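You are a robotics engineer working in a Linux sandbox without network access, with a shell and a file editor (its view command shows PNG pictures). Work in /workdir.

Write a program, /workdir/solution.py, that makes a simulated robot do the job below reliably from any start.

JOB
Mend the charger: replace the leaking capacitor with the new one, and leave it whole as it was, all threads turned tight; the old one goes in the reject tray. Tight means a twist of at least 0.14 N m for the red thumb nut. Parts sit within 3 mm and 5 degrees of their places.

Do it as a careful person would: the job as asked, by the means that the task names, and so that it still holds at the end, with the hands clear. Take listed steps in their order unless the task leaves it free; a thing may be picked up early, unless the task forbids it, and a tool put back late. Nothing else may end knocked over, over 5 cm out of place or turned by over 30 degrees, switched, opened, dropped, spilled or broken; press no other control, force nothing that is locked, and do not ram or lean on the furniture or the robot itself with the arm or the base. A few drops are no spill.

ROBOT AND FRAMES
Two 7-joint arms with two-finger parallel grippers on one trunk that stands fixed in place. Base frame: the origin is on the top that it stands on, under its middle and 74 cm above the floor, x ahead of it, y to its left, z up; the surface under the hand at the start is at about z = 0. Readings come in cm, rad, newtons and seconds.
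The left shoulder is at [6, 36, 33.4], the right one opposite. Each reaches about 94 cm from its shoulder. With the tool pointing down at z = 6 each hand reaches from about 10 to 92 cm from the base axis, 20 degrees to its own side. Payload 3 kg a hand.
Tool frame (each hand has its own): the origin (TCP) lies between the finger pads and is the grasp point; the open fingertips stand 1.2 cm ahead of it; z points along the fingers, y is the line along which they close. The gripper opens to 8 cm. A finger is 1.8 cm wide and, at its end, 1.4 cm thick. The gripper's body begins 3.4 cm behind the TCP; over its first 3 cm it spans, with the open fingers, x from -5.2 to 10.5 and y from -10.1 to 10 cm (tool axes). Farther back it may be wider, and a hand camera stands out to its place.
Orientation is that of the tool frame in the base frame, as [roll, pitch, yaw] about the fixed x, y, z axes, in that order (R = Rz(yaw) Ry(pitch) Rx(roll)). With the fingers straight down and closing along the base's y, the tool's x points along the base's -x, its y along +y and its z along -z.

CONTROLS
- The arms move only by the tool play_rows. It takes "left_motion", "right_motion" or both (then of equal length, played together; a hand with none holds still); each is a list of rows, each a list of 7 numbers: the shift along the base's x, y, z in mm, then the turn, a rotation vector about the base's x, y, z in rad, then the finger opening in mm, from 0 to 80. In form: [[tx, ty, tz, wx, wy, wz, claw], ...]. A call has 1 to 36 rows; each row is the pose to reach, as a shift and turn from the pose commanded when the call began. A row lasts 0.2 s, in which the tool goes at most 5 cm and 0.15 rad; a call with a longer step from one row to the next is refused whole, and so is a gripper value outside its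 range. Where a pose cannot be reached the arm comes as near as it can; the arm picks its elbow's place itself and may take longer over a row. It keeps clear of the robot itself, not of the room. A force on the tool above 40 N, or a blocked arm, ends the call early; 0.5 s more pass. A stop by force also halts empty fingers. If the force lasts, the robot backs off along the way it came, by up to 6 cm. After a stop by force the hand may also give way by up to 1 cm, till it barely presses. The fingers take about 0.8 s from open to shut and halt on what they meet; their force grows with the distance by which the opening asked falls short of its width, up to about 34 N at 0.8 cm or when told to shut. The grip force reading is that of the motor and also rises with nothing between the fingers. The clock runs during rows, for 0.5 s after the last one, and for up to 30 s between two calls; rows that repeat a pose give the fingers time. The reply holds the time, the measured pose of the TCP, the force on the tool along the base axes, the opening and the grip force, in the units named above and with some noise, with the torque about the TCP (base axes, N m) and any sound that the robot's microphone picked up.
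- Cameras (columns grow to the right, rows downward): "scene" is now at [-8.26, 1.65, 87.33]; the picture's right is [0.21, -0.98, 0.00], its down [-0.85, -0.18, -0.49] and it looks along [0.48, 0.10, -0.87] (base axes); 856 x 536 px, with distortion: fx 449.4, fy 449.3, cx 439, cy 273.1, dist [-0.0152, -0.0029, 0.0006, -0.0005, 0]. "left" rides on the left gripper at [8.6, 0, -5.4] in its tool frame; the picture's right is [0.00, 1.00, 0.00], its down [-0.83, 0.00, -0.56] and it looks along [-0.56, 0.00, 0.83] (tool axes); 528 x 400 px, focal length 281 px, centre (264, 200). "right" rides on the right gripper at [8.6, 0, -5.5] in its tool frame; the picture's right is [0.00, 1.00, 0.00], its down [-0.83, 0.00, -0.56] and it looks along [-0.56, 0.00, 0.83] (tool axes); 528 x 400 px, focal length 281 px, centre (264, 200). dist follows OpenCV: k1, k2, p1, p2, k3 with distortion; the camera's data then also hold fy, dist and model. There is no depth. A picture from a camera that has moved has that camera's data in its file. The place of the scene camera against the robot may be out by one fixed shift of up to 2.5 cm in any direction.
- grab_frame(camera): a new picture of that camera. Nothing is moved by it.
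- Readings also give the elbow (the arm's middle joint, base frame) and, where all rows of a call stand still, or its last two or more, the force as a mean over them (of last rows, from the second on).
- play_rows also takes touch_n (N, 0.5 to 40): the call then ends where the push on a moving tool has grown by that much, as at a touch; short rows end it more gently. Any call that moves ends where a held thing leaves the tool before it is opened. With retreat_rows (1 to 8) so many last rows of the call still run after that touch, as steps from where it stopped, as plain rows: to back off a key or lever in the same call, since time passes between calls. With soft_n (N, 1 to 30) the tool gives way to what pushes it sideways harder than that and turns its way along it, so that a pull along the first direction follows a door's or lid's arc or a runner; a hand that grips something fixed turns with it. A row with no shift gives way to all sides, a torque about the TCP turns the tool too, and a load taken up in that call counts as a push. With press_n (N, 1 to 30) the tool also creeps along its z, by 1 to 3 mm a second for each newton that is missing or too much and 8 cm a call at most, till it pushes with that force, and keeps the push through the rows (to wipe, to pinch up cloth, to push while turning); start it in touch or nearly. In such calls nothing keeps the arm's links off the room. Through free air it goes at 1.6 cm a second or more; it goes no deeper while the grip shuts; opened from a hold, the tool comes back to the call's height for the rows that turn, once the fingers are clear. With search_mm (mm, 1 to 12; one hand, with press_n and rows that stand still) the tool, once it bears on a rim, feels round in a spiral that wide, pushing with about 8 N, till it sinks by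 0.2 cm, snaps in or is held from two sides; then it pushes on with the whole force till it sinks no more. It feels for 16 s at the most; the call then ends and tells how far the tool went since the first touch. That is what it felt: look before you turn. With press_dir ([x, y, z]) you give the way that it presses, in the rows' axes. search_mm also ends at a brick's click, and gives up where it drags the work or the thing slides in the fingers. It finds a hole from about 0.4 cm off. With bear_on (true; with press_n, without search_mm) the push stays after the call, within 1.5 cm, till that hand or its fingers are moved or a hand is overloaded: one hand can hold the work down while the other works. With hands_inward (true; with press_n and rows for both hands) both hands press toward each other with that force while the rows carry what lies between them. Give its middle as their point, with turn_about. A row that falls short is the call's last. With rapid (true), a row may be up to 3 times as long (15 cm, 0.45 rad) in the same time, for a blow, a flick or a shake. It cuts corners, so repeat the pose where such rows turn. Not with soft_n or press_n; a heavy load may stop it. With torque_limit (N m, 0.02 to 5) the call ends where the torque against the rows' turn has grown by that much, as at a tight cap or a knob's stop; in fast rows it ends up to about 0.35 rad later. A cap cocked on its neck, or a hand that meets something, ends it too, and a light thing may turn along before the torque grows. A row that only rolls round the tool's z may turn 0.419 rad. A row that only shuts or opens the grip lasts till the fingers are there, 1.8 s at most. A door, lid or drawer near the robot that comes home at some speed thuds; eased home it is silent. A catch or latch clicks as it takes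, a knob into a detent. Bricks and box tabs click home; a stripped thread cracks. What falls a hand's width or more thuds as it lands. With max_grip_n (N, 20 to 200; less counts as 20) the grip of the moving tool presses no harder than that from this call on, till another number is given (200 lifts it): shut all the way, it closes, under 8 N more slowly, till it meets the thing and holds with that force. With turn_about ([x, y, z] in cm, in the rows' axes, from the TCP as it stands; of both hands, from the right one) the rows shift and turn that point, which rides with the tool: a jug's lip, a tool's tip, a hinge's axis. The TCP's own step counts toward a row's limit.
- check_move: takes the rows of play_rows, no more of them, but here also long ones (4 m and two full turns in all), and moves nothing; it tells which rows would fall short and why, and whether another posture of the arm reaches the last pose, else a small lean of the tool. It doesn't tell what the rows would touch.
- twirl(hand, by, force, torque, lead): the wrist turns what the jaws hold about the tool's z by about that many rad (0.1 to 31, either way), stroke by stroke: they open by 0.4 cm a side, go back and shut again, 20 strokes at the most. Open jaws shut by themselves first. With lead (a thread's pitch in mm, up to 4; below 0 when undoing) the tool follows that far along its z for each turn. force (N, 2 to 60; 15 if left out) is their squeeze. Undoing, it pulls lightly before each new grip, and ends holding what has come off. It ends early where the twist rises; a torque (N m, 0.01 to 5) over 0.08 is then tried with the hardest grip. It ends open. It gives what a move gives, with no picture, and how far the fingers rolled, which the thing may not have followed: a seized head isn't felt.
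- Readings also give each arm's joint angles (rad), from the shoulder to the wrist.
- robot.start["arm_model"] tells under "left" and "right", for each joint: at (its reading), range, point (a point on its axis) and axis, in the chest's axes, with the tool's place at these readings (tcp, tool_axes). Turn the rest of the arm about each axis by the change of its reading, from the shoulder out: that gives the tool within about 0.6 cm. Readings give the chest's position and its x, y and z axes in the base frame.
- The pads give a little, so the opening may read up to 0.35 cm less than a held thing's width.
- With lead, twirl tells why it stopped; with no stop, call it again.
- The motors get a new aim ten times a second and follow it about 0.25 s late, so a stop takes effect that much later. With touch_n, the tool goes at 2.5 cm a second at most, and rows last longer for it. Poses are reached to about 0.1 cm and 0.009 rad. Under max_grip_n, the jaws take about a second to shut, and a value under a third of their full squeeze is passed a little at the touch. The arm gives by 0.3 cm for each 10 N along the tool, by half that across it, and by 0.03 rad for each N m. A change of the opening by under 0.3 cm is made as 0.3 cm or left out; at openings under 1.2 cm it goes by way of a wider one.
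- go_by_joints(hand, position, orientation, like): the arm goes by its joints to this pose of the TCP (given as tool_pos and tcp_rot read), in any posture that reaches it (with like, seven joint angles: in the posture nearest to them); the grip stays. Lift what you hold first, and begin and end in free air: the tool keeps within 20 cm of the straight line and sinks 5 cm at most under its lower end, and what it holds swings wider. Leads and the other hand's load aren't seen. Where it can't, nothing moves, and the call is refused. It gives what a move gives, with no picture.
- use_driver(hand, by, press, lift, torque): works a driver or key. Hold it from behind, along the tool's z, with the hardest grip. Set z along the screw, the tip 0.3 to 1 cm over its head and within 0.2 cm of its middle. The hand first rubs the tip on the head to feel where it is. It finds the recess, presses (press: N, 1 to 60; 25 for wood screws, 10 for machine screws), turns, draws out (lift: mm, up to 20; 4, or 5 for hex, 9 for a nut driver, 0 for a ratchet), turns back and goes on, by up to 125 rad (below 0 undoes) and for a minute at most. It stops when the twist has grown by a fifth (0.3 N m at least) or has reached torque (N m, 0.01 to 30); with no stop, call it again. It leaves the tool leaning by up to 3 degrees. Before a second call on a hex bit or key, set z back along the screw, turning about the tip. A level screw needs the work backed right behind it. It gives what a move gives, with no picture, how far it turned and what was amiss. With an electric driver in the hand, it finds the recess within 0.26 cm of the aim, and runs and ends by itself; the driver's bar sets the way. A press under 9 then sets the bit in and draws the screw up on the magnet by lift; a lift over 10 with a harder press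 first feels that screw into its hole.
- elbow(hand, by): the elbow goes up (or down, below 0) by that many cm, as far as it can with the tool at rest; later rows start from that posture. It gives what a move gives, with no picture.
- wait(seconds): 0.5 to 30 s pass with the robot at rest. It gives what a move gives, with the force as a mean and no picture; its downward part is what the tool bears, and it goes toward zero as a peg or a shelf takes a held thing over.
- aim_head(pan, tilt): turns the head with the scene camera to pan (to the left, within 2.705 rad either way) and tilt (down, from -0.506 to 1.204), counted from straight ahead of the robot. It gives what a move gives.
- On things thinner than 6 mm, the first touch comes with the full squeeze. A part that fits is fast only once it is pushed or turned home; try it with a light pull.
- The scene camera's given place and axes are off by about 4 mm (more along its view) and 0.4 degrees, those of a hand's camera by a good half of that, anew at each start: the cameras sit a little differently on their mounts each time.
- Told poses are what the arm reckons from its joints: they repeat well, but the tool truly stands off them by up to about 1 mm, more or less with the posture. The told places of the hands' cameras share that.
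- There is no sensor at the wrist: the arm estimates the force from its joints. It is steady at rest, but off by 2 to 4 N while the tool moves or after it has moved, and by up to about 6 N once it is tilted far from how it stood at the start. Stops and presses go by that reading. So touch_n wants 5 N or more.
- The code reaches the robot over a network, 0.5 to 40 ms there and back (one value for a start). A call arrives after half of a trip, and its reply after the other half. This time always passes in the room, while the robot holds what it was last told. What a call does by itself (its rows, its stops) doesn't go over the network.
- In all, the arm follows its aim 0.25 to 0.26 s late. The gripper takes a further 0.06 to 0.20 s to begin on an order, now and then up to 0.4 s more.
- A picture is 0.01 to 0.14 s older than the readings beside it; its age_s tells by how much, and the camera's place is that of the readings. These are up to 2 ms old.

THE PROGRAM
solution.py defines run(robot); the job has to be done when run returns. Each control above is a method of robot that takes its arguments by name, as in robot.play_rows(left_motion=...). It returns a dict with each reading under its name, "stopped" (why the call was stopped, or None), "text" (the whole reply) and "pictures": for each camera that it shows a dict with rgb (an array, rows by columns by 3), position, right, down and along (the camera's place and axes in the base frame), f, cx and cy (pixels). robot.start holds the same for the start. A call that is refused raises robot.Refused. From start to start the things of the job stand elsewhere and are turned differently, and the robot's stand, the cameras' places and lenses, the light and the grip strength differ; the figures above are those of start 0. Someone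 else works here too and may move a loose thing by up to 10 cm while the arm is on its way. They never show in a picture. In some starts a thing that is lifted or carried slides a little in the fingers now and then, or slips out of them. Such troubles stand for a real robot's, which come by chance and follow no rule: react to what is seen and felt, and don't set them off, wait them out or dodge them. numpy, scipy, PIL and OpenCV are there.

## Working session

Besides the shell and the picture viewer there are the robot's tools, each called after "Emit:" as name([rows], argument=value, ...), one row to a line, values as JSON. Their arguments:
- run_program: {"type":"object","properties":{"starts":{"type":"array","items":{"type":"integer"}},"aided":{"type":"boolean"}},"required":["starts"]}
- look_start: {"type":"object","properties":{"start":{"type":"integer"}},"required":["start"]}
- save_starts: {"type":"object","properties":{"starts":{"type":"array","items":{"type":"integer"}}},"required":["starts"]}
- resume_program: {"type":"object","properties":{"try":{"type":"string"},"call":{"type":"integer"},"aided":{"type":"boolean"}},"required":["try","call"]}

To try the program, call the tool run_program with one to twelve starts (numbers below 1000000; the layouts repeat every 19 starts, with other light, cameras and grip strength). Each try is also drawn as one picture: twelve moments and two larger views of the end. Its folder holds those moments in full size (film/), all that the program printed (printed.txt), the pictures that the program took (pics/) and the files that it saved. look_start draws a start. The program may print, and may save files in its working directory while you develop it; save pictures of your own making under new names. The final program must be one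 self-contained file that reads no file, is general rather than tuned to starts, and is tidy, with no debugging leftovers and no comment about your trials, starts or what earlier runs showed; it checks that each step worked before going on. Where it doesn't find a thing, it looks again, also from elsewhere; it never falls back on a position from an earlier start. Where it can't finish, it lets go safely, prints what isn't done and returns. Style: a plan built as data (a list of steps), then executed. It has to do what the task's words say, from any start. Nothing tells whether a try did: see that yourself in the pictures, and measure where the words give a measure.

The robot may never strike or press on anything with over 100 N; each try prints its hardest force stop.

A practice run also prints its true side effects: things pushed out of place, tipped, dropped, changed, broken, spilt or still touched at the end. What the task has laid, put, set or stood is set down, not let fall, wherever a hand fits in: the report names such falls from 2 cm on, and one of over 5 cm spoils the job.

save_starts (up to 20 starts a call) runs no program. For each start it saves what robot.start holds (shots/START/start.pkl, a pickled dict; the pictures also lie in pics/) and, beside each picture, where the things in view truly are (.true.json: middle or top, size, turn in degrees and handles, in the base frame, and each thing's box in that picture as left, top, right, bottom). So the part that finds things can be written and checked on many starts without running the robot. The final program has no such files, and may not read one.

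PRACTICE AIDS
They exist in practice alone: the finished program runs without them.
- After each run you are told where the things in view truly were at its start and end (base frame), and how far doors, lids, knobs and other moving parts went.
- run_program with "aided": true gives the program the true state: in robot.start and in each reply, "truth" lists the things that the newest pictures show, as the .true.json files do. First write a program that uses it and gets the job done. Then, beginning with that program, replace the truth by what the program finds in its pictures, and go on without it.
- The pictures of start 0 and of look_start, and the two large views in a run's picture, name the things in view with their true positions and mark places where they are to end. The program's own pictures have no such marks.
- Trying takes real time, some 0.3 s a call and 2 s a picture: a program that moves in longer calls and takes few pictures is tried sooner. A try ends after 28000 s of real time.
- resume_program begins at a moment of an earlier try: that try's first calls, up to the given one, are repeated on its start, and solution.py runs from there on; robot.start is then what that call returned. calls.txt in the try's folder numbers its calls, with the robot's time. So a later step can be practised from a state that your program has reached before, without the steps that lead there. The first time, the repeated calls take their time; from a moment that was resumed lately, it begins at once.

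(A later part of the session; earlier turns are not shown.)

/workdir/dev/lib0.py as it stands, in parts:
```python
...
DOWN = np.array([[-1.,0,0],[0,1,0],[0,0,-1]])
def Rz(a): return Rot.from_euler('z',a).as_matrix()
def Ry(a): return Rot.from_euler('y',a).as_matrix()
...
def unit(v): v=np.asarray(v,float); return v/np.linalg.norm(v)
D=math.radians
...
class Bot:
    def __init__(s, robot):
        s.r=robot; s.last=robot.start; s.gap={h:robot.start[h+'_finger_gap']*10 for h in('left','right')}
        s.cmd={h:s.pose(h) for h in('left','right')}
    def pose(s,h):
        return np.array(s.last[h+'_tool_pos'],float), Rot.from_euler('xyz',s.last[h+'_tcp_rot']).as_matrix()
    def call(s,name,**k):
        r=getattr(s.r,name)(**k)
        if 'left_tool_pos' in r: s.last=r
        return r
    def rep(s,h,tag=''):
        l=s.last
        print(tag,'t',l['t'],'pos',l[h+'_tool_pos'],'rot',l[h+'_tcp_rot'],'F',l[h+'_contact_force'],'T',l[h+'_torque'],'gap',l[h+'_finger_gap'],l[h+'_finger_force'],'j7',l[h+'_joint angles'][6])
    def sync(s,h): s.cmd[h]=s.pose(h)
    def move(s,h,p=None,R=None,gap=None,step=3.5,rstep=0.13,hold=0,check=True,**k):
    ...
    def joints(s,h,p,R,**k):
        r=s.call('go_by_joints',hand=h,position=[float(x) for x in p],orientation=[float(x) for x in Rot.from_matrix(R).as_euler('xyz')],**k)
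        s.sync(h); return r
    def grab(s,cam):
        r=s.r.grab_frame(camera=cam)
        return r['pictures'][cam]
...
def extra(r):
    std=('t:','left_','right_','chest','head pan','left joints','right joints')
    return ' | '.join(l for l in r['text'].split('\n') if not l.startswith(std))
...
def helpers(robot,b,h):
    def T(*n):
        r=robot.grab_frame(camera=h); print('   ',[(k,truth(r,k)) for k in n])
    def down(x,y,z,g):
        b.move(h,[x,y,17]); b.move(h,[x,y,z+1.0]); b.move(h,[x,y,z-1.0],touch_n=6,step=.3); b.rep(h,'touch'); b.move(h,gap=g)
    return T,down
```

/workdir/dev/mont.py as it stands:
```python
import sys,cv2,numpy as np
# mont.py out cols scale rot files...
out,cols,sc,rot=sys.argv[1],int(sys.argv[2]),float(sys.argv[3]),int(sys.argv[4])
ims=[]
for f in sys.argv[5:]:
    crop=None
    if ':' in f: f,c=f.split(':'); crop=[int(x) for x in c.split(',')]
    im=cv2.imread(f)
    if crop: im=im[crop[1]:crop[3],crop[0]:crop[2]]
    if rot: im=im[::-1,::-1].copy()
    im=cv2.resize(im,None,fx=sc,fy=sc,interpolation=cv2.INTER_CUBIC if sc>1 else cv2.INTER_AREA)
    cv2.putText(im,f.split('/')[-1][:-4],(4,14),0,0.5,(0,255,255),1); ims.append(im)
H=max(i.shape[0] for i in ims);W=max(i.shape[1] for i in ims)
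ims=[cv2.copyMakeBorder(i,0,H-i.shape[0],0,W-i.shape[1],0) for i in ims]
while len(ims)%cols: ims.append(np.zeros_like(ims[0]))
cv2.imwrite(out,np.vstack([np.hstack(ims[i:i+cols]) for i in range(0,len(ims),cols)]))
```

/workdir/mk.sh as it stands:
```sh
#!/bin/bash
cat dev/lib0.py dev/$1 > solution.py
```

View /tmp/m.png

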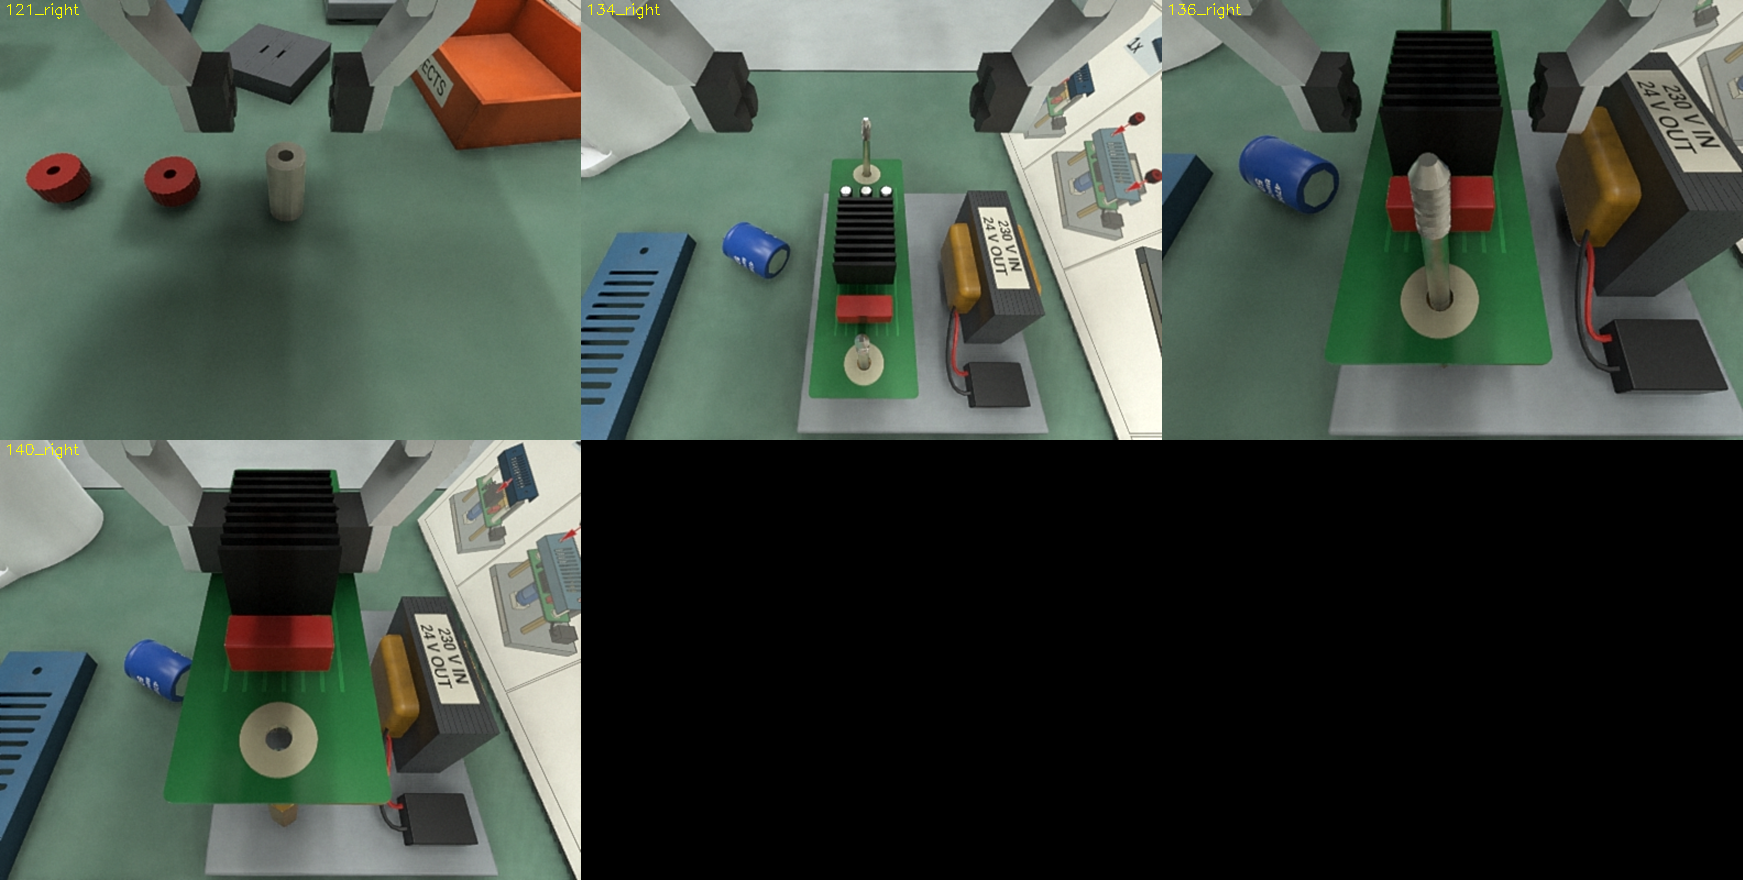

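```bash
cd /workdir
cat > dev/e3.py <<'E'
def run(robot):
    b=Bot(robot); h='right'; b.gap[h]=0
    R=Rz(D(90))@DOWN
    T,down=helpers(robot,b,h)
    b.move('left',[20,72,40],Rz(D(60))@DOWN); print(b.last['left_joint angles'],b.last['left_elbow'])
    down(24,32,1.8,55); T('board'); b.move(h,[24,32,17])
    b.move(h,[32.8,15,17],gap=70); b.grab(h)
    b.move(h,[32.8,15,17],DOWN); b.grab(h)
    b.move(h,[28,15,14],DOWN); b.grab(h)
    b.move(h,[32.8,15,17],Rz(D(60))@DOWN,gap=45)
    b.move(h,[32.8,15,6.2],step=1,hold=2); b.grab(h); b.move(h,gap=0); b.rep(h,'cap')
    for i in range(5):
        b.move(h,[32.8,15,6.2+0.3*(i+1)],hold=2); b.rep(h); print(extra(b.last))
    b.move(h,[32.8,15,17]); T('leak'); 
    b.move(h,[32.8,0,17],R)
    print(b.last['right_joint angles'])
E
./mk.sh e3.py
```

```text
(no output)
```

Emit:
resume_program(try="runs/009_start0", call=116, aided=true)

```text
start 0: the program crashed; ended at 416 s after 2 calls; force stops 0; side effects: regulator is still touched; picture: runs/010_start0/film.png
truly, at the start (base frame, cm): regulator board middle [32.8, 15.0, 7.9], turned -90.0 degrees; slotted guard middle [32.8, 15.0, 9.5], turned -90.0 degrees; new capacitor middle [24.1, 18.1, 1.5], turned 151.0 degrees; red thumb nut middle [32.8, 20.8, 10.9], turned -90.0 degrees; red thumb nut middle [32.8, 9.2, 10.9], turned -90.0 degrees; leaking capacitor middle [32.8, 15.0, 4.2], turned -90.0 degrees; reject tray top [38.5, -1.2, 0.4], turned 97.0 degrees; charger leaflet middle [56.7, 16.7, 13.3], turned -89.0 degrees; reject tray middle [38.5, -1.2, 1.4], turned -83.0 degrees; charger middle [36.0, 15.0, 5.6], turned -90.0 degrees; red plug middle [36.3, -26.2, 0.7], turned -20.0 degrees; yellow plug middle [32.6, -23.4,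 0.7], turned -20.0 degrees; capacitor holder middle [25.1, 0.4, 0.6], turned -119.0 degrees; black plug middle [28.7, -24.2, 0.7], turned -20.0 degrees
truly, at the end (base frame, cm): regulator board middle [25.6, 24.0, 15.4], turned -90.0 degrees; spacer sleeve middle [30.0, -11.0, 1.6], turned -90.0 degrees; spacer sleeve middle [26.0, -10.9, 1.6], turned -90.0 degrees; slotted guard middle [16.0, 12.0, 0.8], turned -90.0 degrees; new capacitor middle [24.1, 18.1, 1.5], turned 151.0 degrees; red thumb nut middle [21.0, -10.2, 0.7], turned 147.0 degrees; red thumb nut middle [16.0, -10.0, 0.7], turned -158.0 degrees; leaking capacitor middle [32.8, 15.0, 4.2], turned -90.0 degrees; charger middle [36.0, 15.0, 5.6], turned -90.0 degrees; capacitor holder middle [25.1, 0.4, 0.6], turned -119.0 degrees; charger leaflet middle [56.7, 16.7, 13.3], turned -89.0 degrees; reject tray middle [38.5, -1.2, 1.4], turned -83.0 degrees
[-0.122, -0.878, -0.819, 2.386, -0.599, 1.463, 0.4] [-15.29, 39.5, 57.92]
 t 416.1 pos [25.52, 23.88, 16.03] rot [-3.141, 0.0, -1.569] F [0.2, 1.1, -0.1] T [-0.06, 0.02, -0.03] gap 2.95 33.8 j7 -0.469
right hand out of reach, approached as far as the arm can: row 1 (row 1: the arm would meet the other arm; short by 2.6 cm and 0.0 rad)
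Traceback (most recent call last):
  File "solution.py", line 96, in run
    down(24,32,1.8,55); T('board'); b.move(h,[24,32,17])
    ~~~~^^^^^^^^^^^^^^
  File "solution.py", line 89, in down
    b.move(h,[x,y,17]); b.move(h,[x,y,z+1.0]); b.move(h,[x,y,z-1.0],touch_n=6,step=.3); b.rep(h,'touch'); b.move(h,gap=g)
    ~~~~~~^^^^^^^^^^^^
  File "solution.py", line 59, in move
    s.rep(h); print(extra(r)); raise RuntimeError('short')
                               ^^^^^^^^^^^^^^^^^^^^^^^^^^^
RuntimeError: short
```

```bash
cd /workdir; R=$(ls -d runs/* | tail -1); tail -1 $R/calls.txt; python3 dev/mont.py /tmp/m.png 3 1.1 1 $(ls $R/pics/*right.png | tail -6)
```

```text
118 416.1 s play_rowsls: cannot access 'runs/010_start0/pics/*right.png': No such file or directory
Traceback (most recent call last):
  File "/workdir/dev/mont.py", line 13, in <module>
    H=max(i.shape[0] for i in ims);W=max(i.shape[1] for i in ims)
ValueError: max() iterable argument is empty
```

View /tmp/m.png

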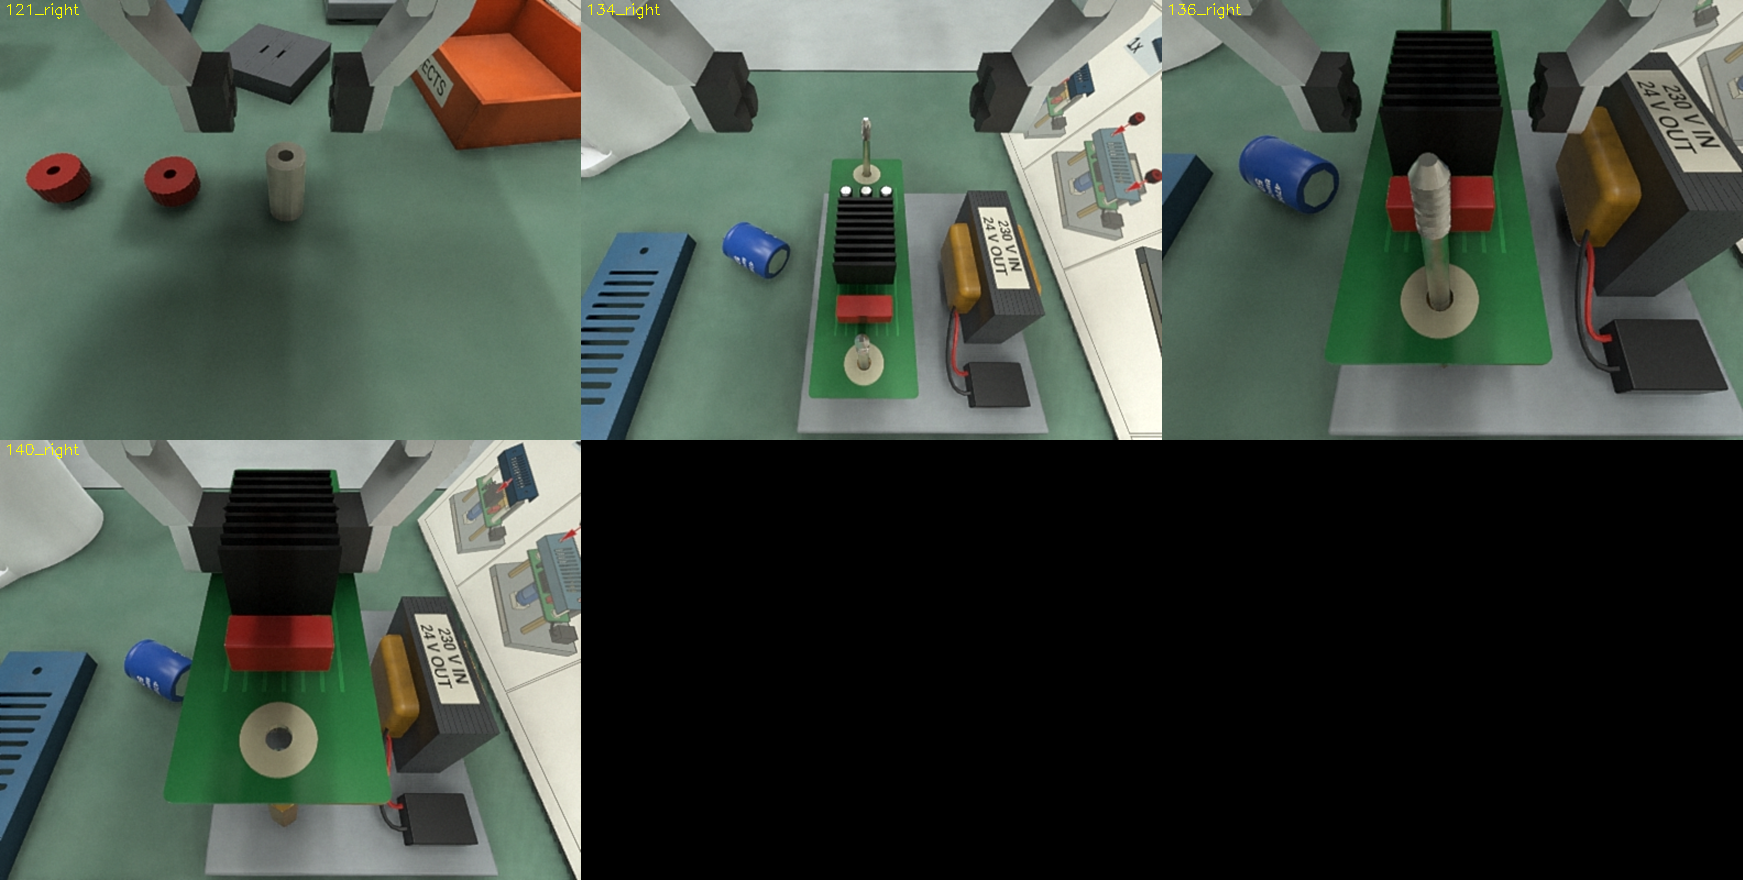

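```bash
cd /workdir; cat > dev/e4.py <<'E'
import re
def run(robot):
    b=Bot(robot); h='right'
    def chk(path):
        p0,R0=b.pose(h)
        rows=[[*((np.array(p)-p0)*10),*Rot.from_matrix(Rz(D(y))@DOWN@R0.T).as_rotvec(),40] for p,y in path]
        t=robot.check_move(right_motion=[[float(x) for x in r] for r in rows])['text']
        return t
    def short(t,row):
        m=re.search(r'row %d: ([^;]*); short by ([\d.]+) cm and ([\d.]+)'%row,t)
        return (m.group(1)[-9:],float(m.group(2))) if m else ('',0)
    b.move(h,[30,0,25],Rz(D(90))@DOWN)
    for lp,ly in (([45,36,40],0),([35,65,40],45),([6,76,40],90),([-20,66,40],130)):
        b.joints('left',lp,Rz(D(ly))@DOWN,like=[-D(ly),-0.3,0,2.3,0,1.2,0]); print(b.last['left_joint angles'],b.last['left_elbow'])
        for z in (2,11.7,17):
            out=[]
            for y in (0,30,60,90,120,150,180,210,240):
                u=unit([16.8,-10.2,0]); a=np.array([6,36,z])+u*32; e=np.array([6,36,z])+u*12
                s=short(chk([(a+[0,0,5],y),(a,y),(e,y)]),3)
                out.append('%d:%.1f%s'%(y,12+s[1],'' if s[0]=='other arm' else s[0]))
            print(z,' '.join(out))
    for z in (2,11.7):
      for az in (0,45,-45):
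        out=[]
        for y in (0,45,90,135,180,225):
            u=np.array([math.cos(D(az)),math.sin(D(az)),0]); a=np.array([0,0,z])+u*28; e=np.array([0,0,z])+u*5
            s=short(chk([(a+[0,0,5],y),(a,y),(e,y)]),3)
            out.append('%d:%.1f%s'%(y,5+s[1],s[0][-4:]))
        print('pole',z,az,' '.join(out))
    print(chk([([36.6,43.4,12],90),([36.6,43.4,1.5],90)]))
E
./mk.sh e4.py
```

```text
(no output)
```

Emit:
run_program(starts=[4])

```text
start 4: the program crashed; ended at 0 s after 1 calls; force stops 0; side effects: none; picture: runs/011_start4/film.png
truly, at the start (base frame, cm): regulator board middle [22.8, 20.0, 7.9], turned -90.0 degrees; slotted guard middle [22.8, 20.0, 9.5], turned -90.0 degrees; new capacitor middle [15.2, -2.1, 1.5], turned 16.0 degrees; red thumb nut middle [22.8, 25.8, 10.9], turned -90.0 degrees; red thumb nut middle [22.8, 14.2, 10.9], turned -90.0 degrees; reject tray top [29.2, -1.9, 0.4], turned 74.0 degrees; charger leaflet middle [49.5, 22.4, 13.3], turned -80.0 degrees; reject tray middle [29.2, -1.9, 1.4], turned -106.0 degrees
truly, at the end (base frame, cm): regulator board middle [22.8, 20.0, 7.9], turned -90.0 degrees; slotted guard middle [22.8, 20.0, 9.5], turned -90.0 degrees; new capacitor middle [15.2, -2.1, 1.5], turned 16.0 degrees; red thumb nut middle [22.8, 25.8, 10.9], turned -90.0 degrees; red thumb nut middle [22.8, 14.2, 10.9], turned -90.0 degrees; reject tray top [29.2, -1.9, 0.4], turned 74.0 degrees; charger leaflet middle [49.5, 22.4, 13.3], turned -80.0 degrees; reject tray middle [29.2, -1.9, 1.4], turned -106.0 degrees
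Traceback (most recent call last):
  File "solution.py", line 102, in run
    b.move(h,[30,0,25],Rz(D(90))@DOWN)
    ~~~~~~^^^^^^^^^^^^^^^^^^^^^^^^^^^^
  File "solution.py", line 48, in move
    r=s.call('play_rows',**{h+'_motion':rows},**k)
  File "solution.py", line 20, in call
    r=getattr(s.r,name)(**k)
Refused: 80.1 is not a number from 0 to 80
```

```bash
cd /workdir; R=$(ls -d runs/* | tail -1); head -8 $R/printed.txt
```

```text
Traceback (most recent call last):
  File "solution.py", line 102, in run
    b.move(h,[30,0,25],Rz(D(90))@DOWN)
    ~~~~~~^^^^^^^^^^^^^^^^^^^^^^^^^^^^
```

```bash
cd /workdir; sed -i "s/s.gap={h:robot.start\[h+'_finger_gap'\]\*10 for/s.gap={h:min(80,robot.start[h+'_finger_gap']*10) for/" dev/lib0.py; ./mk.sh e4.py
```

```text
(no output)
```

Emit:
run_program(starts=[4], aided=true)

```text
start 4: the program ran to its end; ended at 13 s after 150 calls; force stops 0; side effects: none; picture: runs/012_start4/film.png
truly, at the start (base frame, cm): regulator board middle [22.8, 20.0, 7.9], turned -90.0 degrees; slotted guard middle [22.8, 20.0, 9.5], turned -90.0 degrees; new capacitor middle [15.2, -2.1, 1.5], turned 16.0 degrees; red thumb nut middle [22.8, 25.8, 10.9], turned -90.0 degrees; red thumb nut middle [22.8, 14.2, 10.9], turned -90.0 degrees; reject tray top [29.2, -1.9, 0.4], turned 74.0 degrees; charger leaflet middle [49.5, 22.4, 13.3], turned -80.0 degrees; reject tray middle [29.2, -1.9, 1.4], turned -106.0 degrees
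truly, at the end (base frame, cm): regulator board middle [22.8, 20.0, 7.9], turned -90.0 degrees; spacer sleeve middle [22.8, 14.2, 8.5], turned -90.0 degrees; slotted guard middle [22.8, 20.0, 9.5], turned -90.0 degrees; new capacitor middle [15.2, -2.1, 1.5], turned 16.0 degrees; red thumb nut middle [22.8, 25.8, 10.9], turned -90.0 degrees; red thumb nut middle [22.8, 14.2, 10.9], turned -90.0 degrees; reject tray top [29.2, -1.9, 0.4], turned 74.0 degrees; reject tray middle [29.2, -1.9, 1.4], turned -106.0 degrees; charger middle [26.0, 20.0, 5.6], turned -90.0 degrees; yellow plug middle [22.6, -18.4, 0.7], turned -20.0 degrees; capacitor holder middle [13.4, 12.0, 0.6], turned -56.0 degrees; red plug middle [26.3, -21.2, 0.7], turned -20.0 degrees; black plug middle [18.7, -19.2, 0.7], turned -20.0 degrees; charger leaflet middle [49.5, 22.4, 13.3], turned -80.0 degrees; white plug middle [15.0, -20.4, 0.7], turned -20.0 degrees
[0.002, -0.532, 0.0, 2.419, -0.003, 1.251, 0.003] [-2.91, 36.01, 64.79]
2 0:19.3ot's body 30:19.3ot's body 60:20.9ot's body 90:19.2ot's body 120:15.7ot's body 150:15.7ot's body 180:15.9ot's body 210:19.5ot's body 240:20.6ot's body
11.7 0:15.7 30:19.0 60:19.5 90:18.9 120:14.5 150:14.5 180:14.5 210:18.4ot's body 240:19.7ot's body
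17 0:15.7 30:15.7 60:17.0 90:15.7 120:15.7 150:15.7 180:14.5 210:15.7 240:17.0
[-0.794, -0.468, 0.005, 2.368, 0.005, 1.237, -0.009] [1.21, 31.1, 65.29]
2 0:19.3ot's body 30:19.3ot's body 60:20.9ot's body 90:19.2ot's body 120:15.7 150:15.7 180:15.9ot's body 210:19.5ot's body 240:20.6ot's body
11.7 0:19.3 30:19.2 60:19.5 90:20.7 120:20.6 150:20.7 180:20.4 210:20.3 240:20.0
17 0:19.3 30:19.3 60:21.2 90:19.5 120:19.5 150:19.5 180:20.7 210:20.7 240:21.2
[-1.59, -0.499, 0.016, 2.395, 0.009, 1.244, -0.007] [6.31, 28.1, 65.1]
2 0:19.3ot's body 30:19.3ot's body 60:20.9ot's body 90:19.2ot's body 120:15.7 150:15.7 180:15.9ot's body 210:19.5ot's body 240:20.6ot's body
11.7 0:18.2 30:18.2 60:19.5ot's body 90:18.4 120:18.4 150:18.4 180:18.4 210:18.4 240:19.7ot's body
17 0:18.6 30:19.7 60:19.3 90:18.6 120:18.6 150:18.6 180:19.2 210:20.9 240:20.9
[-2.21, -0.508, -0.065, 2.398, -0.033, 1.251, 0.014] [10.41, 29.08, 65.01]
2 0:19.3ot's body 30:19.3ot's body 60:20.9ot's body 90:19.2ot's body 120:15.7ot's body 150:15.7ot's body 180:15.9ot's body 210:19.5ot's body 240:20.6ot's body
11.7 0:15.7 30:18.1ot's body 60:19.5ot's body 90:18.1ot's body 120:14.8 150:14.8 180:15.0 210:18.4ot's body 240:19.7ot's body
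17 0:16.8 30:16.8 60:16.8 90:16.8 120:17.0 150:17.0 180:17.0 210:17.0 240:17.0
pole 2 0 0:14.3body 45:9.2body 90:13.6body 135:9.2body 180:8.6body 225:9.2body
pole 2 45 0:9.6body 45:15.8body 90:9.2body 135:13.9body 180:9.2body 225:8.6body
pole 2 -45 0:5.0 45:5.0 90:5.0 135:5.0 180:5.0 225:5.0
pole 11.7 0 0:11.0body 45:5.0 90:10.8body 135:5.0 180:5.9body 225:5.0
pole 11.7 45 0:10.7body 45:11.9body 90:5.9body 135:11.9body 180:5.0 225:6.3body
pole 11.7 -45 0:5.0 45:5.0 90:5.0 135:5.0 180:5.0 225:5.0
right hand would fall short: row 1, 2 (row 1: the arm is stretched; short by 4.7 cm and 0.0 rad; no clear posture reaches the last pose from here)
```

```bash
cd /workdir; R=$(ls -d runs/* | tail -1); head -4 $R/printed.txt
```

```text
[0.002, -0.532, 0.0, 2.419, -0.003, 1.251, 0.003] [-2.91, 36.01, 64.79]
2 0:19.3ot's body 30:19.3ot's body 60:20.9ot's body 90:19.2ot's body 120:15.7ot's body 150:15.7ot's body 180:15.9ot's body 210:19.5ot's body 240:20.6ot's body
11.7 0:15.7 30:19.0 60:19.5 90:18.9 120:14.5 150:14.5 180:14.5 210:18.4ot's body 240:19.7ot's body
17 0:15.7 30:15.7 60:17.0 90:15.7 120:15.7 150:15.7 180:14.5 210:15.7 240:17.0
```

```bash
cd /workdir; cat > dev/e4.py <<'E'
import re
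def run(robot):
    b=Bot(robot); h='right'
    b.move(h,[30,0,25],Rz(D(90))@DOWN)
    for like in ([0.0,-0.6,-0.9,2.3,-0.5,1.3,0.4],[0.35,-0.6,-1.3,2.3,-0.5,1.3,0.4],[0.7,-0.6,-1.6,2.3,-0.5,1.3,0.4]):
        b.joints('left',[22,72,40],Rz(D(60))@DOWN,like=like); print(b.last['left_joint angles'],b.last['left_elbow'])
        for z in (13.2,17):
            out=[]
            for y in (0,60,90,150,240):
                u=unit([16.8,-10.2,0]); a=np.array([6,36,z])+u*26; e=np.array([6,36,z])+u*15
                b.move(h,a,Rz(D(y))@DOWN)
                r=b.move(h,e,step=1.5,check=False); b.sync(h)
                out.append('%d:%.1f%s'%(y,np.linalg.norm(b.pose(h)[0][:2]-[6,36]),re.findall(r'meet the (\w+)',r['text'])[:1]))
                b.move(h,a)
            print(z,' '.join(out), b.last['right_joint angles'])
        b.move(h,[30,0,25],Rz(D(90))@DOWN)
E
./mk.sh e4.py
```

```text
(no output)
```

Emit:
run_program(starts=[4], aided=true)

```text
start 4: the program ran to its end; ended at 208 s after 97 calls; force stops 0; side effects: none; picture: runs/013_start4/film.png
truly, at the start (base frame, cm): regulator board middle [22.8, 20.0, 7.9], turned -90.0 degrees; slotted guard middle [22.8, 20.0, 9.5], turned -90.0 degrees; new capacitor middle [15.2, -2.1, 1.5], turned 16.0 degrees; red thumb nut middle [22.8, 25.8, 10.9], turned -90.0 degrees; red thumb nut middle [22.8, 14.2, 10.9], turned -90.0 degrees; reject tray top [29.2, -1.9, 0.4], turned 74.0 degrees; charger leaflet middle [49.5, 22.4, 13.3], turned -80.0 degrees; reject tray middle [29.2, -1.9, 1.4], turned -106.0 degrees
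truly, at the end (base frame, cm): regulator board middle [22.8, 20.0, 7.9], turned -90.0 degrees; spacer sleeve middle [22.8, 14.2, 8.5], turned -90.0 degrees; slotted guard middle [22.8, 20.0, 9.5], turned -90.0 degrees; new capacitor middle [15.2, -2.1, 1.5], turned 16.0 degrees; red thumb nut middle [22.8, 25.8, 10.9], turned -90.0 degrees; red thumb nut middle [22.8, 14.2, 10.9], turned -90.0 degrees; reject tray top [29.2, -1.9, 0.4], turned 74.0 degrees; reject tray middle [29.2, -1.9, 1.4], turned -106.0 degrees; charger middle [26.0, 20.0, 5.6], turned -90.0 degrees; yellow plug middle [22.6, -18.4, 0.7], turned -20.0 degrees; capacitor holder middle [13.4, 12.0, 0.6], turned -56.0 degrees; red plug middle [26.3, -21.2, 0.7], turned -20.0 degrees; black plug middle [18.7, -19.2, 0.7], turned -20.0 degrees; charger leaflet middle [49.5, 22.4, 13.3], turned -80.0 degrees; white plug middle [15.0, -20.4, 0.7], turned -20.0 degrees
[-0.166, -0.773, -0.775, 2.374, -0.517, 1.403, 0.368] [-12.61, 38.7, 60.09]
13.2 0:15.0[] 60:17.0['other'] 90:16.0['robot'] 150:15.0[] 240:17.0['other'] [0.133, 1.216, 1.349, 1.833, -1.267, 1.274, -2.313]
17 0:15.0[] 60:16.0['other'] 90:16.6['other'] 150:15.0[] 240:17.0['other'] [0.113, 1.196, 1.421, 1.827, -1.236, 1.34, -2.321]
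[0.073, -0.97, -0.894, 2.349, -0.698, 1.543, 0.536] [-16.61, 44.11, 55.5]
13.2 0:15.0[] 60:17.0['other'] 90:16.0['robot'] 150:15.0[] 240:17.0['other'] [0.143, 1.171, 1.318, 1.838, -1.232, 1.237, -2.316]
17 0:15.1[] 60:16.2['other'] 90:15.0[] 150:15.0[] 240:16.0['other'] [0.115, 1.155, 1.393, 1.834, -1.199, 1.299, -2.328]
[0.185, -1.087, -0.925, 2.335, -0.787, 1.634, 0.618] [-18.0, 47.2, 52.5]
13.2 0:15.1[] 60:17.0['other'] 90:16.1['robot'] 150:14.9[] 240:17.0['other'] [0.159, 1.127, 1.286, 1.838, -1.189, 1.203, -2.335]
17 0:14.9[] 60:16.1['other'] 90:15.0[] 150:15.0[] 240:16.1['other'] [0.133, 1.107, 1.358, 1.833, -1.159, 1.271, -2.337]
```

```bash
cd /workdir
cat > dev/e3.py <<'E'
def run(robot):
    b=Bot(robot); h='right'; b.gap[h]=0
    R=Rz(D(90))@DOWN
    T,down=helpers(robot,b,h)
    print(b.last['right_joint angles'])
    b.move(h,[32.8,15,17])
    b.joints('left',[22,72,40],Rz(D(60))@DOWN,like=[0.6,-0.6,-1.5,2.3,-0.5,1.3,0.4]); print(b.last['left_joint angles'],b.last['left_elbow'])
    b.move(h,[19,28,17],step=1,check=False); b.sync(h); b.rep(h); print(extra(b.last)[:200])
    down(38,33,1.8,55); T('board'); b.move(h,[38,33,17])
    b.move(h,[19,28,17],step=1,check=False); b.sync(h); b.rep(h); print(extra(b.last)[:200])
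    b.move(h,[32.8,15,17],gap=70); b.grab(h)
    b.move(h,[32.8,15,17],DOWN); b.grab(h)
    b.move(h,[28,15,14],DOWN); b.grab(h)
    b.move(h,[32.8,15,17],Rz(D(60))@DOWN,gap=45)
    b.move(h,[32.8,15,6.2],step=1,hold=2); b.grab(h); b.move(h,gap=0); b.rep(h,'cap')
    for i in range(5):
        b.move(h,[32.8,15,6.2+0.3*(i+1)],hold=2,check=False); print(b.last[h+'_tool_pos'],b.last[h+'_contact_force'],extra(b.last)[:80])
    b.move(h,[32.8,15,17]); T('leak'); 
    b.move(h,[32.8,0,17],R)
    print(b.last['right_joint angles'])
E
./mk.sh e3.py
```

```text
(no output)
```

Emit:
resume_program(try="runs/009_start0", call=116, aided=true)

```text
start 0: the program ran to its end; ended at 452 s after 28 calls; force stops 1, the hardest at 40 N; side effects: leaking capacitor is still touched; picture: runs/014_start0/film.png
truly, at the start (base frame, cm): regulator board middle [32.8, 15.0, 7.9], turned -90.0 degrees; slotted guard middle [32.8, 15.0, 9.5], turned -90.0 degrees; new capacitor middle [24.1, 18.1, 1.5], turned 151.0 degrees; red thumb nut middle [32.8, 20.8, 10.9], turned -90.0 degrees; red thumb nut middle [32.8, 9.2, 10.9], turned -90.0 degrees; leaking capacitor middle [32.8, 15.0, 4.2], turned -90.0 degrees; reject tray top [38.5, -1.2, 0.4], turned 97.0 degrees; charger leaflet middle [56.7, 16.7, 13.3], turned -89.0 degrees; reject tray middle [38.5, -1.2, 1.4], turned -83.0 degrees; charger middle [36.0, 15.0, 5.6], turned -90.0 degrees; red plug middle [36.3, -26.2, 0.7], turned -20.0 degrees; yellow plug middle [32.6, -23.4, 0.7], turned -20.0 degrees; capacitor holder middle [25.1, 0.4, 0.6], turned -119.0 degrees; black plug middle [28.7, -24.2, 0.7], turned -20.0 degrees
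truly, at the end (base frame, cm): regulator board middle [38.1, 33.1, 1.3], turned -90.0 degrees; spacer sleeve middle [30.0, -11.0, 1.6], turned -90.0 degrees; spacer sleeve middle [26.0, -10.9, 1.6], turned -90.0 degrees; slotted guard middle [16.0, 12.0, 0.8], turned -90.0 degrees; new capacitor middle [24.1, 18.1, 1.5], turned 151.0 degrees; red thumb nut middle [21.0, -10.2, 0.7], turned 147.0 degrees; red thumb nut middle [16.0, -10.0, 0.7], turned -158.0 degrees; leaking capacitor middle [32.8, -0.1, 14.9], turned -60.0 degrees; reject tray top [38.5, -1.2, 0.4], turned 97.0 degrees; reject tray middle [38.5, -1.2, 1.4], turned -83.0 degrees; capacitor holder middle [25.1, 0.4, 0.6], turned -119.0 degrees; charger middle [36.0, 15.0, 5.6], turned -90.0 degrees; yellow plug middle [32.6, -23.4, 0.7], turned -20.0 degrees; black plug middle [28.7, -24.2, 0.7], turned -20.0 degrees; charger leaflet middle [56.7, 16.7, 13.3], turned -89.0 degrees; red plug middle [36.3, -26.2, 0.7], turned -20.0 degrees
[-1.541, -0.48, 2.77, 1.909, 0.237, 0.796, -0.471]
[0.028, -0.897, -0.529, 2.519, -0.433, 1.4, 0.209] [-14.1, 40.69, 58.71]
 t 419.4 pos [23.34, 23.88, 16.94] rot [-3.141, 0.0, -1.569] F [-0.7, 0.4, -0.2] T [0.06, -0.06, 0.07] gap 2.95 34.5 j7 -0.415
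right hand out of reach, approached as far as the arm can: row 14 (row 14: the arm would meet the other arm; short by 1.0 cm and 0.0 rad) | the left wrist leant on something, up to 15 N | stops so far
STOP stopped in row 5 (right hand): the force on the tool changed by as muc
touch t 424.2 pos [38.01, 33.02, 1.84] rot [-3.141, 0.0, -1.569] F [-0.8, 2.0, -0.4] T [-0.21, -0.13, 0.05] gap 2.95 34.2 j7 -0.728
    [('board', [([38.1, 33.1, 1.3], -90.0, 0)])]
 t 430.5 pos [27.52, 30.23, 17.04] rot [-3.141, 0.0, -1.569] F [-0.1, 1.7, -0.6] T [-0.16, -0.08, -0.04] gap 5.46 0.0 j7 -0.51
right hand out of reach, approached as far as the arm can: row 12 (row 12: the arm would meet the other arm; short by 1.0 cm and 0.0 rad) | stops so far: 1, the hardest at 40 N
cap t 443.3 pos [32.77, 15.0, 6.16] rot [3.14, 0.0, -2.094] F [-1.9, 1.9, -1.1] T [-0.15, -0.09, -0.1] gap 2.88 34.2 j7 -0.41
[32.76, 15.0, 6.16] [-0.3, 4.0, -8.7] stops so far: 1, the hardest at 40 N
[32.76, 14.97, 6.38] [0.1, 3.5, -10.7] stops so far: 1, the hardest at 40 N
[32.79, 14.98, 7.06] [-1.0, 0.1, -0.2] heard: pop | stops so far: 1, the hardest at 40 N
[32.79, 14.98, 7.36] [0.6, 1.4, -1.3] stops so far: 1, the hardest at 40 N
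[32.79, 15.02, 7.66] [-0.1, 1.6, -1.9] stops so far: 1, the hardest at 40 N
    [('leak', [([32.8, 15.0, 14.9], -90.0, 0)])]
[-1.119, 0.021, 2.046, 2.566, -0.037, 0.588, -0.613]
```

```bash
cd /workdir; R=$(ls -d runs/* | tail -1); tail -1 $R/calls.txt; python3 dev/mont.py /tmp/m.png 3 1.1 1 $(ls $R/pics/*right.png | tail -6)
```

```text
144 451.7 s play_rows
```

View /tmp/m.png

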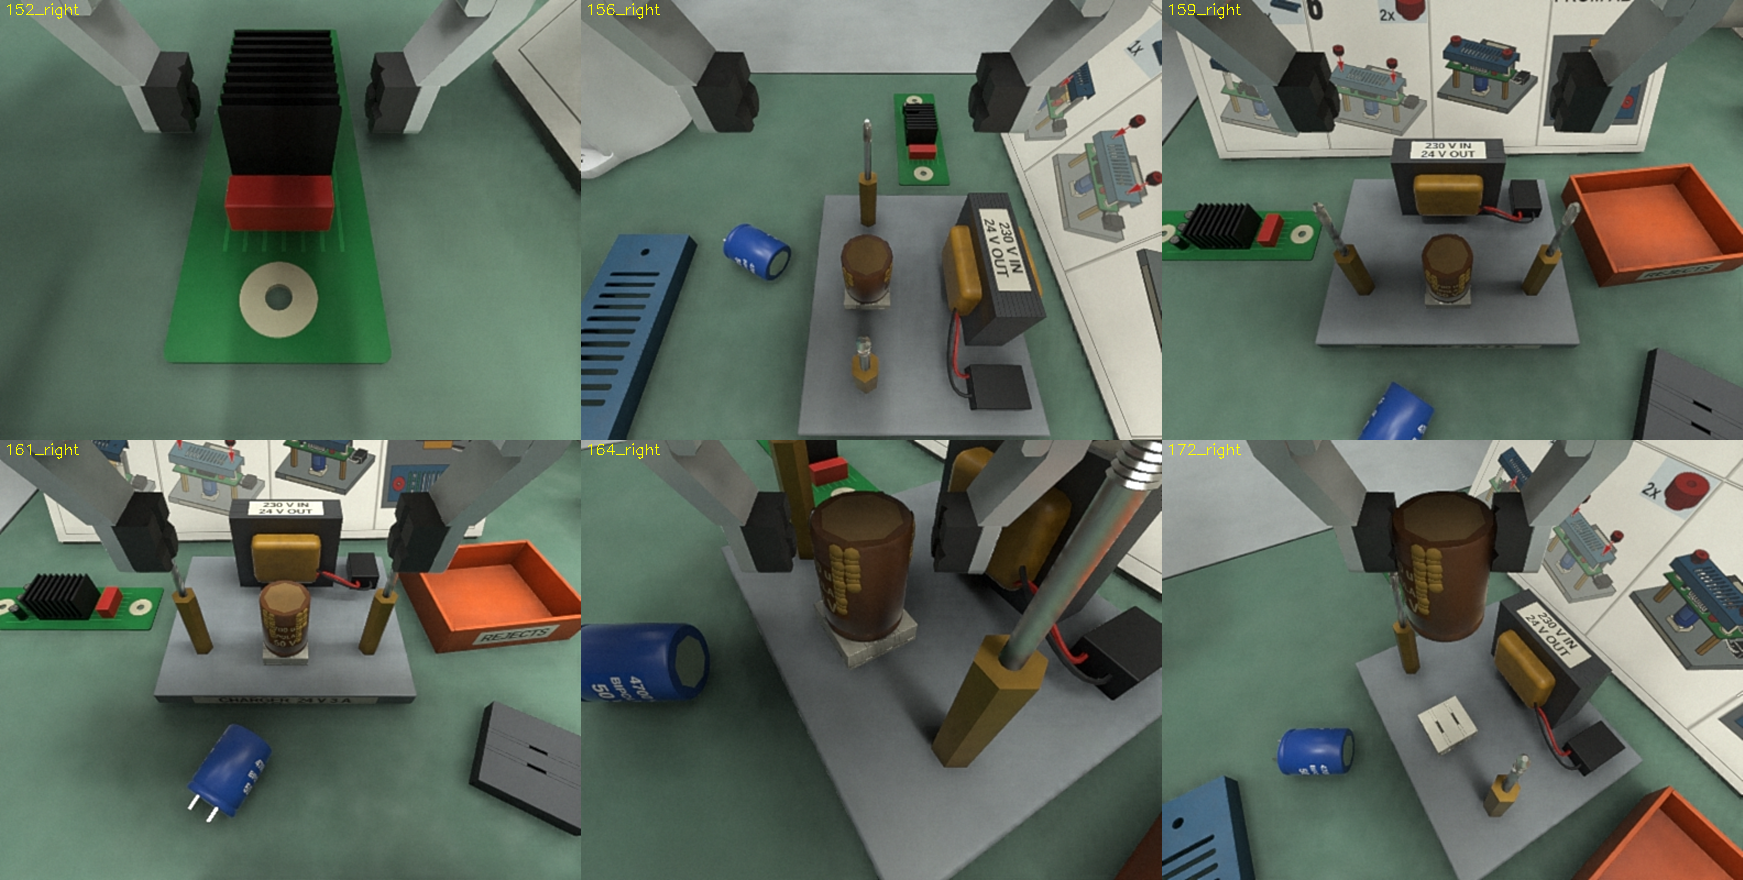

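```bash
cd /workdir
ls runs/014_start0/film; sed -n 116,122p runs/014_start0/calls.txt; python3 dev/mont.py /tmp/m.png 3 0.75 0 $(ls runs/014_start0/film/* | sed -n '7,12p')
```

```text
00_411s.png
01_411s.png
02_411s.png
03_435s.png
04_435s.png
05_435s.png
06_435s.png
07_435s.png
08_435s.png
09_452s.png
10_452s.png
11_452s.png
116 412.8 s play_rows
117 414.1 s play_rows
118 415.6 s go_by_joints
119 419.4 s play_rows
120 421.1 s play_rows
121 422.6 s play_rows
122 424.2 s play_rows
```

View /tmp/m.png

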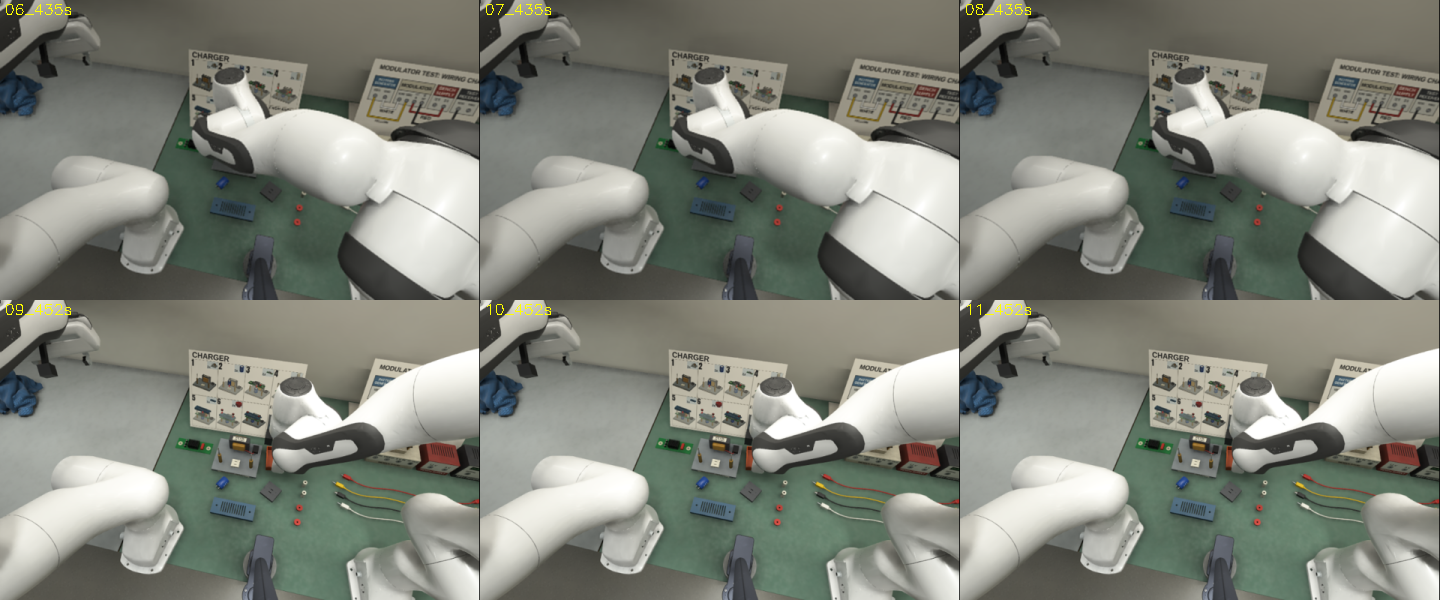

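```bash
cd /workdir
cat > dev/e3.py <<'E'
def run(robot):
    b=Bot(robot); h='right'; b.gap[h]=0
    R=Rz(D(90))@DOWN
    T,down=helpers(robot,b,h)
    J=lambda t:print(t,b.last['right_joint angles'])
    b.call('aim_head',pan=0.3,tilt=0.2); b.grab('scene')
    b.joints(h,[32.8,0,17],R,like=[1.0,0.0,0,2.4,0,0.8,-0.6]); J('up')
    Rt=Rz(D(97))@Ry(D(-25))@DOWN
    u=np.array([math.cos(D(97)),math.sin(D(97)),0])
    c=np.array([38.5,-1.2,0])
    b.move(h,c+[0,0,9],Rt); b.move(h,c+[0,0,6]); b.move(h,c+[0,0,3],touch_n=6,step=.3); b.rep(h); b.move(h,gap=50); b.move(h,c+[0,0,10]); T('leak')
    b.move(h,[32.8,15,17],R,gap=80); b.grab(h)
    b.move(h,[32.8,15,10],Rz(D(60))@DOWN) if 0 else 0
    for yaw,c,dz in((0,[32.8,15,2.5],13),(-29,[25.1,.4,1.2],9),(61,[25.1,.4,1.2],9),(61,[24.1,18.1,1.5],11),(-29,[22,19,1.5],11)):
        RR=Rz(D(yaw))@DOWN
        p=np.array(c)+[0,0,dz]-RR[:,0]*(8.6-(dz+5.4)*0.1)
        if yaw==0: p=np.array([36,15,15.])
        if c[0]<25: p[2]=14; p=p+RR[:,0]*3
        b.move(h,[*b.cmd[h][0][:2],16]); b.move(h,[p[0],p[1],16],RR); b.move(h,p,hold=2); b.grab(h)
    b.move(h,[32.8,15,18],R);  J('back')
    b.joints(h,[32.8,15,18],R,like=[1.1,0.3,0,2.0,0,0.8,-0.5]); J('up')
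    for y in (130,170,200,230,200,130,60,10,-20,-40,10,90):
        b.move(h,None,Rz(D(y))@DOWN); J(y)
E
./mk.sh e3.py
```

```text
(no output)
```

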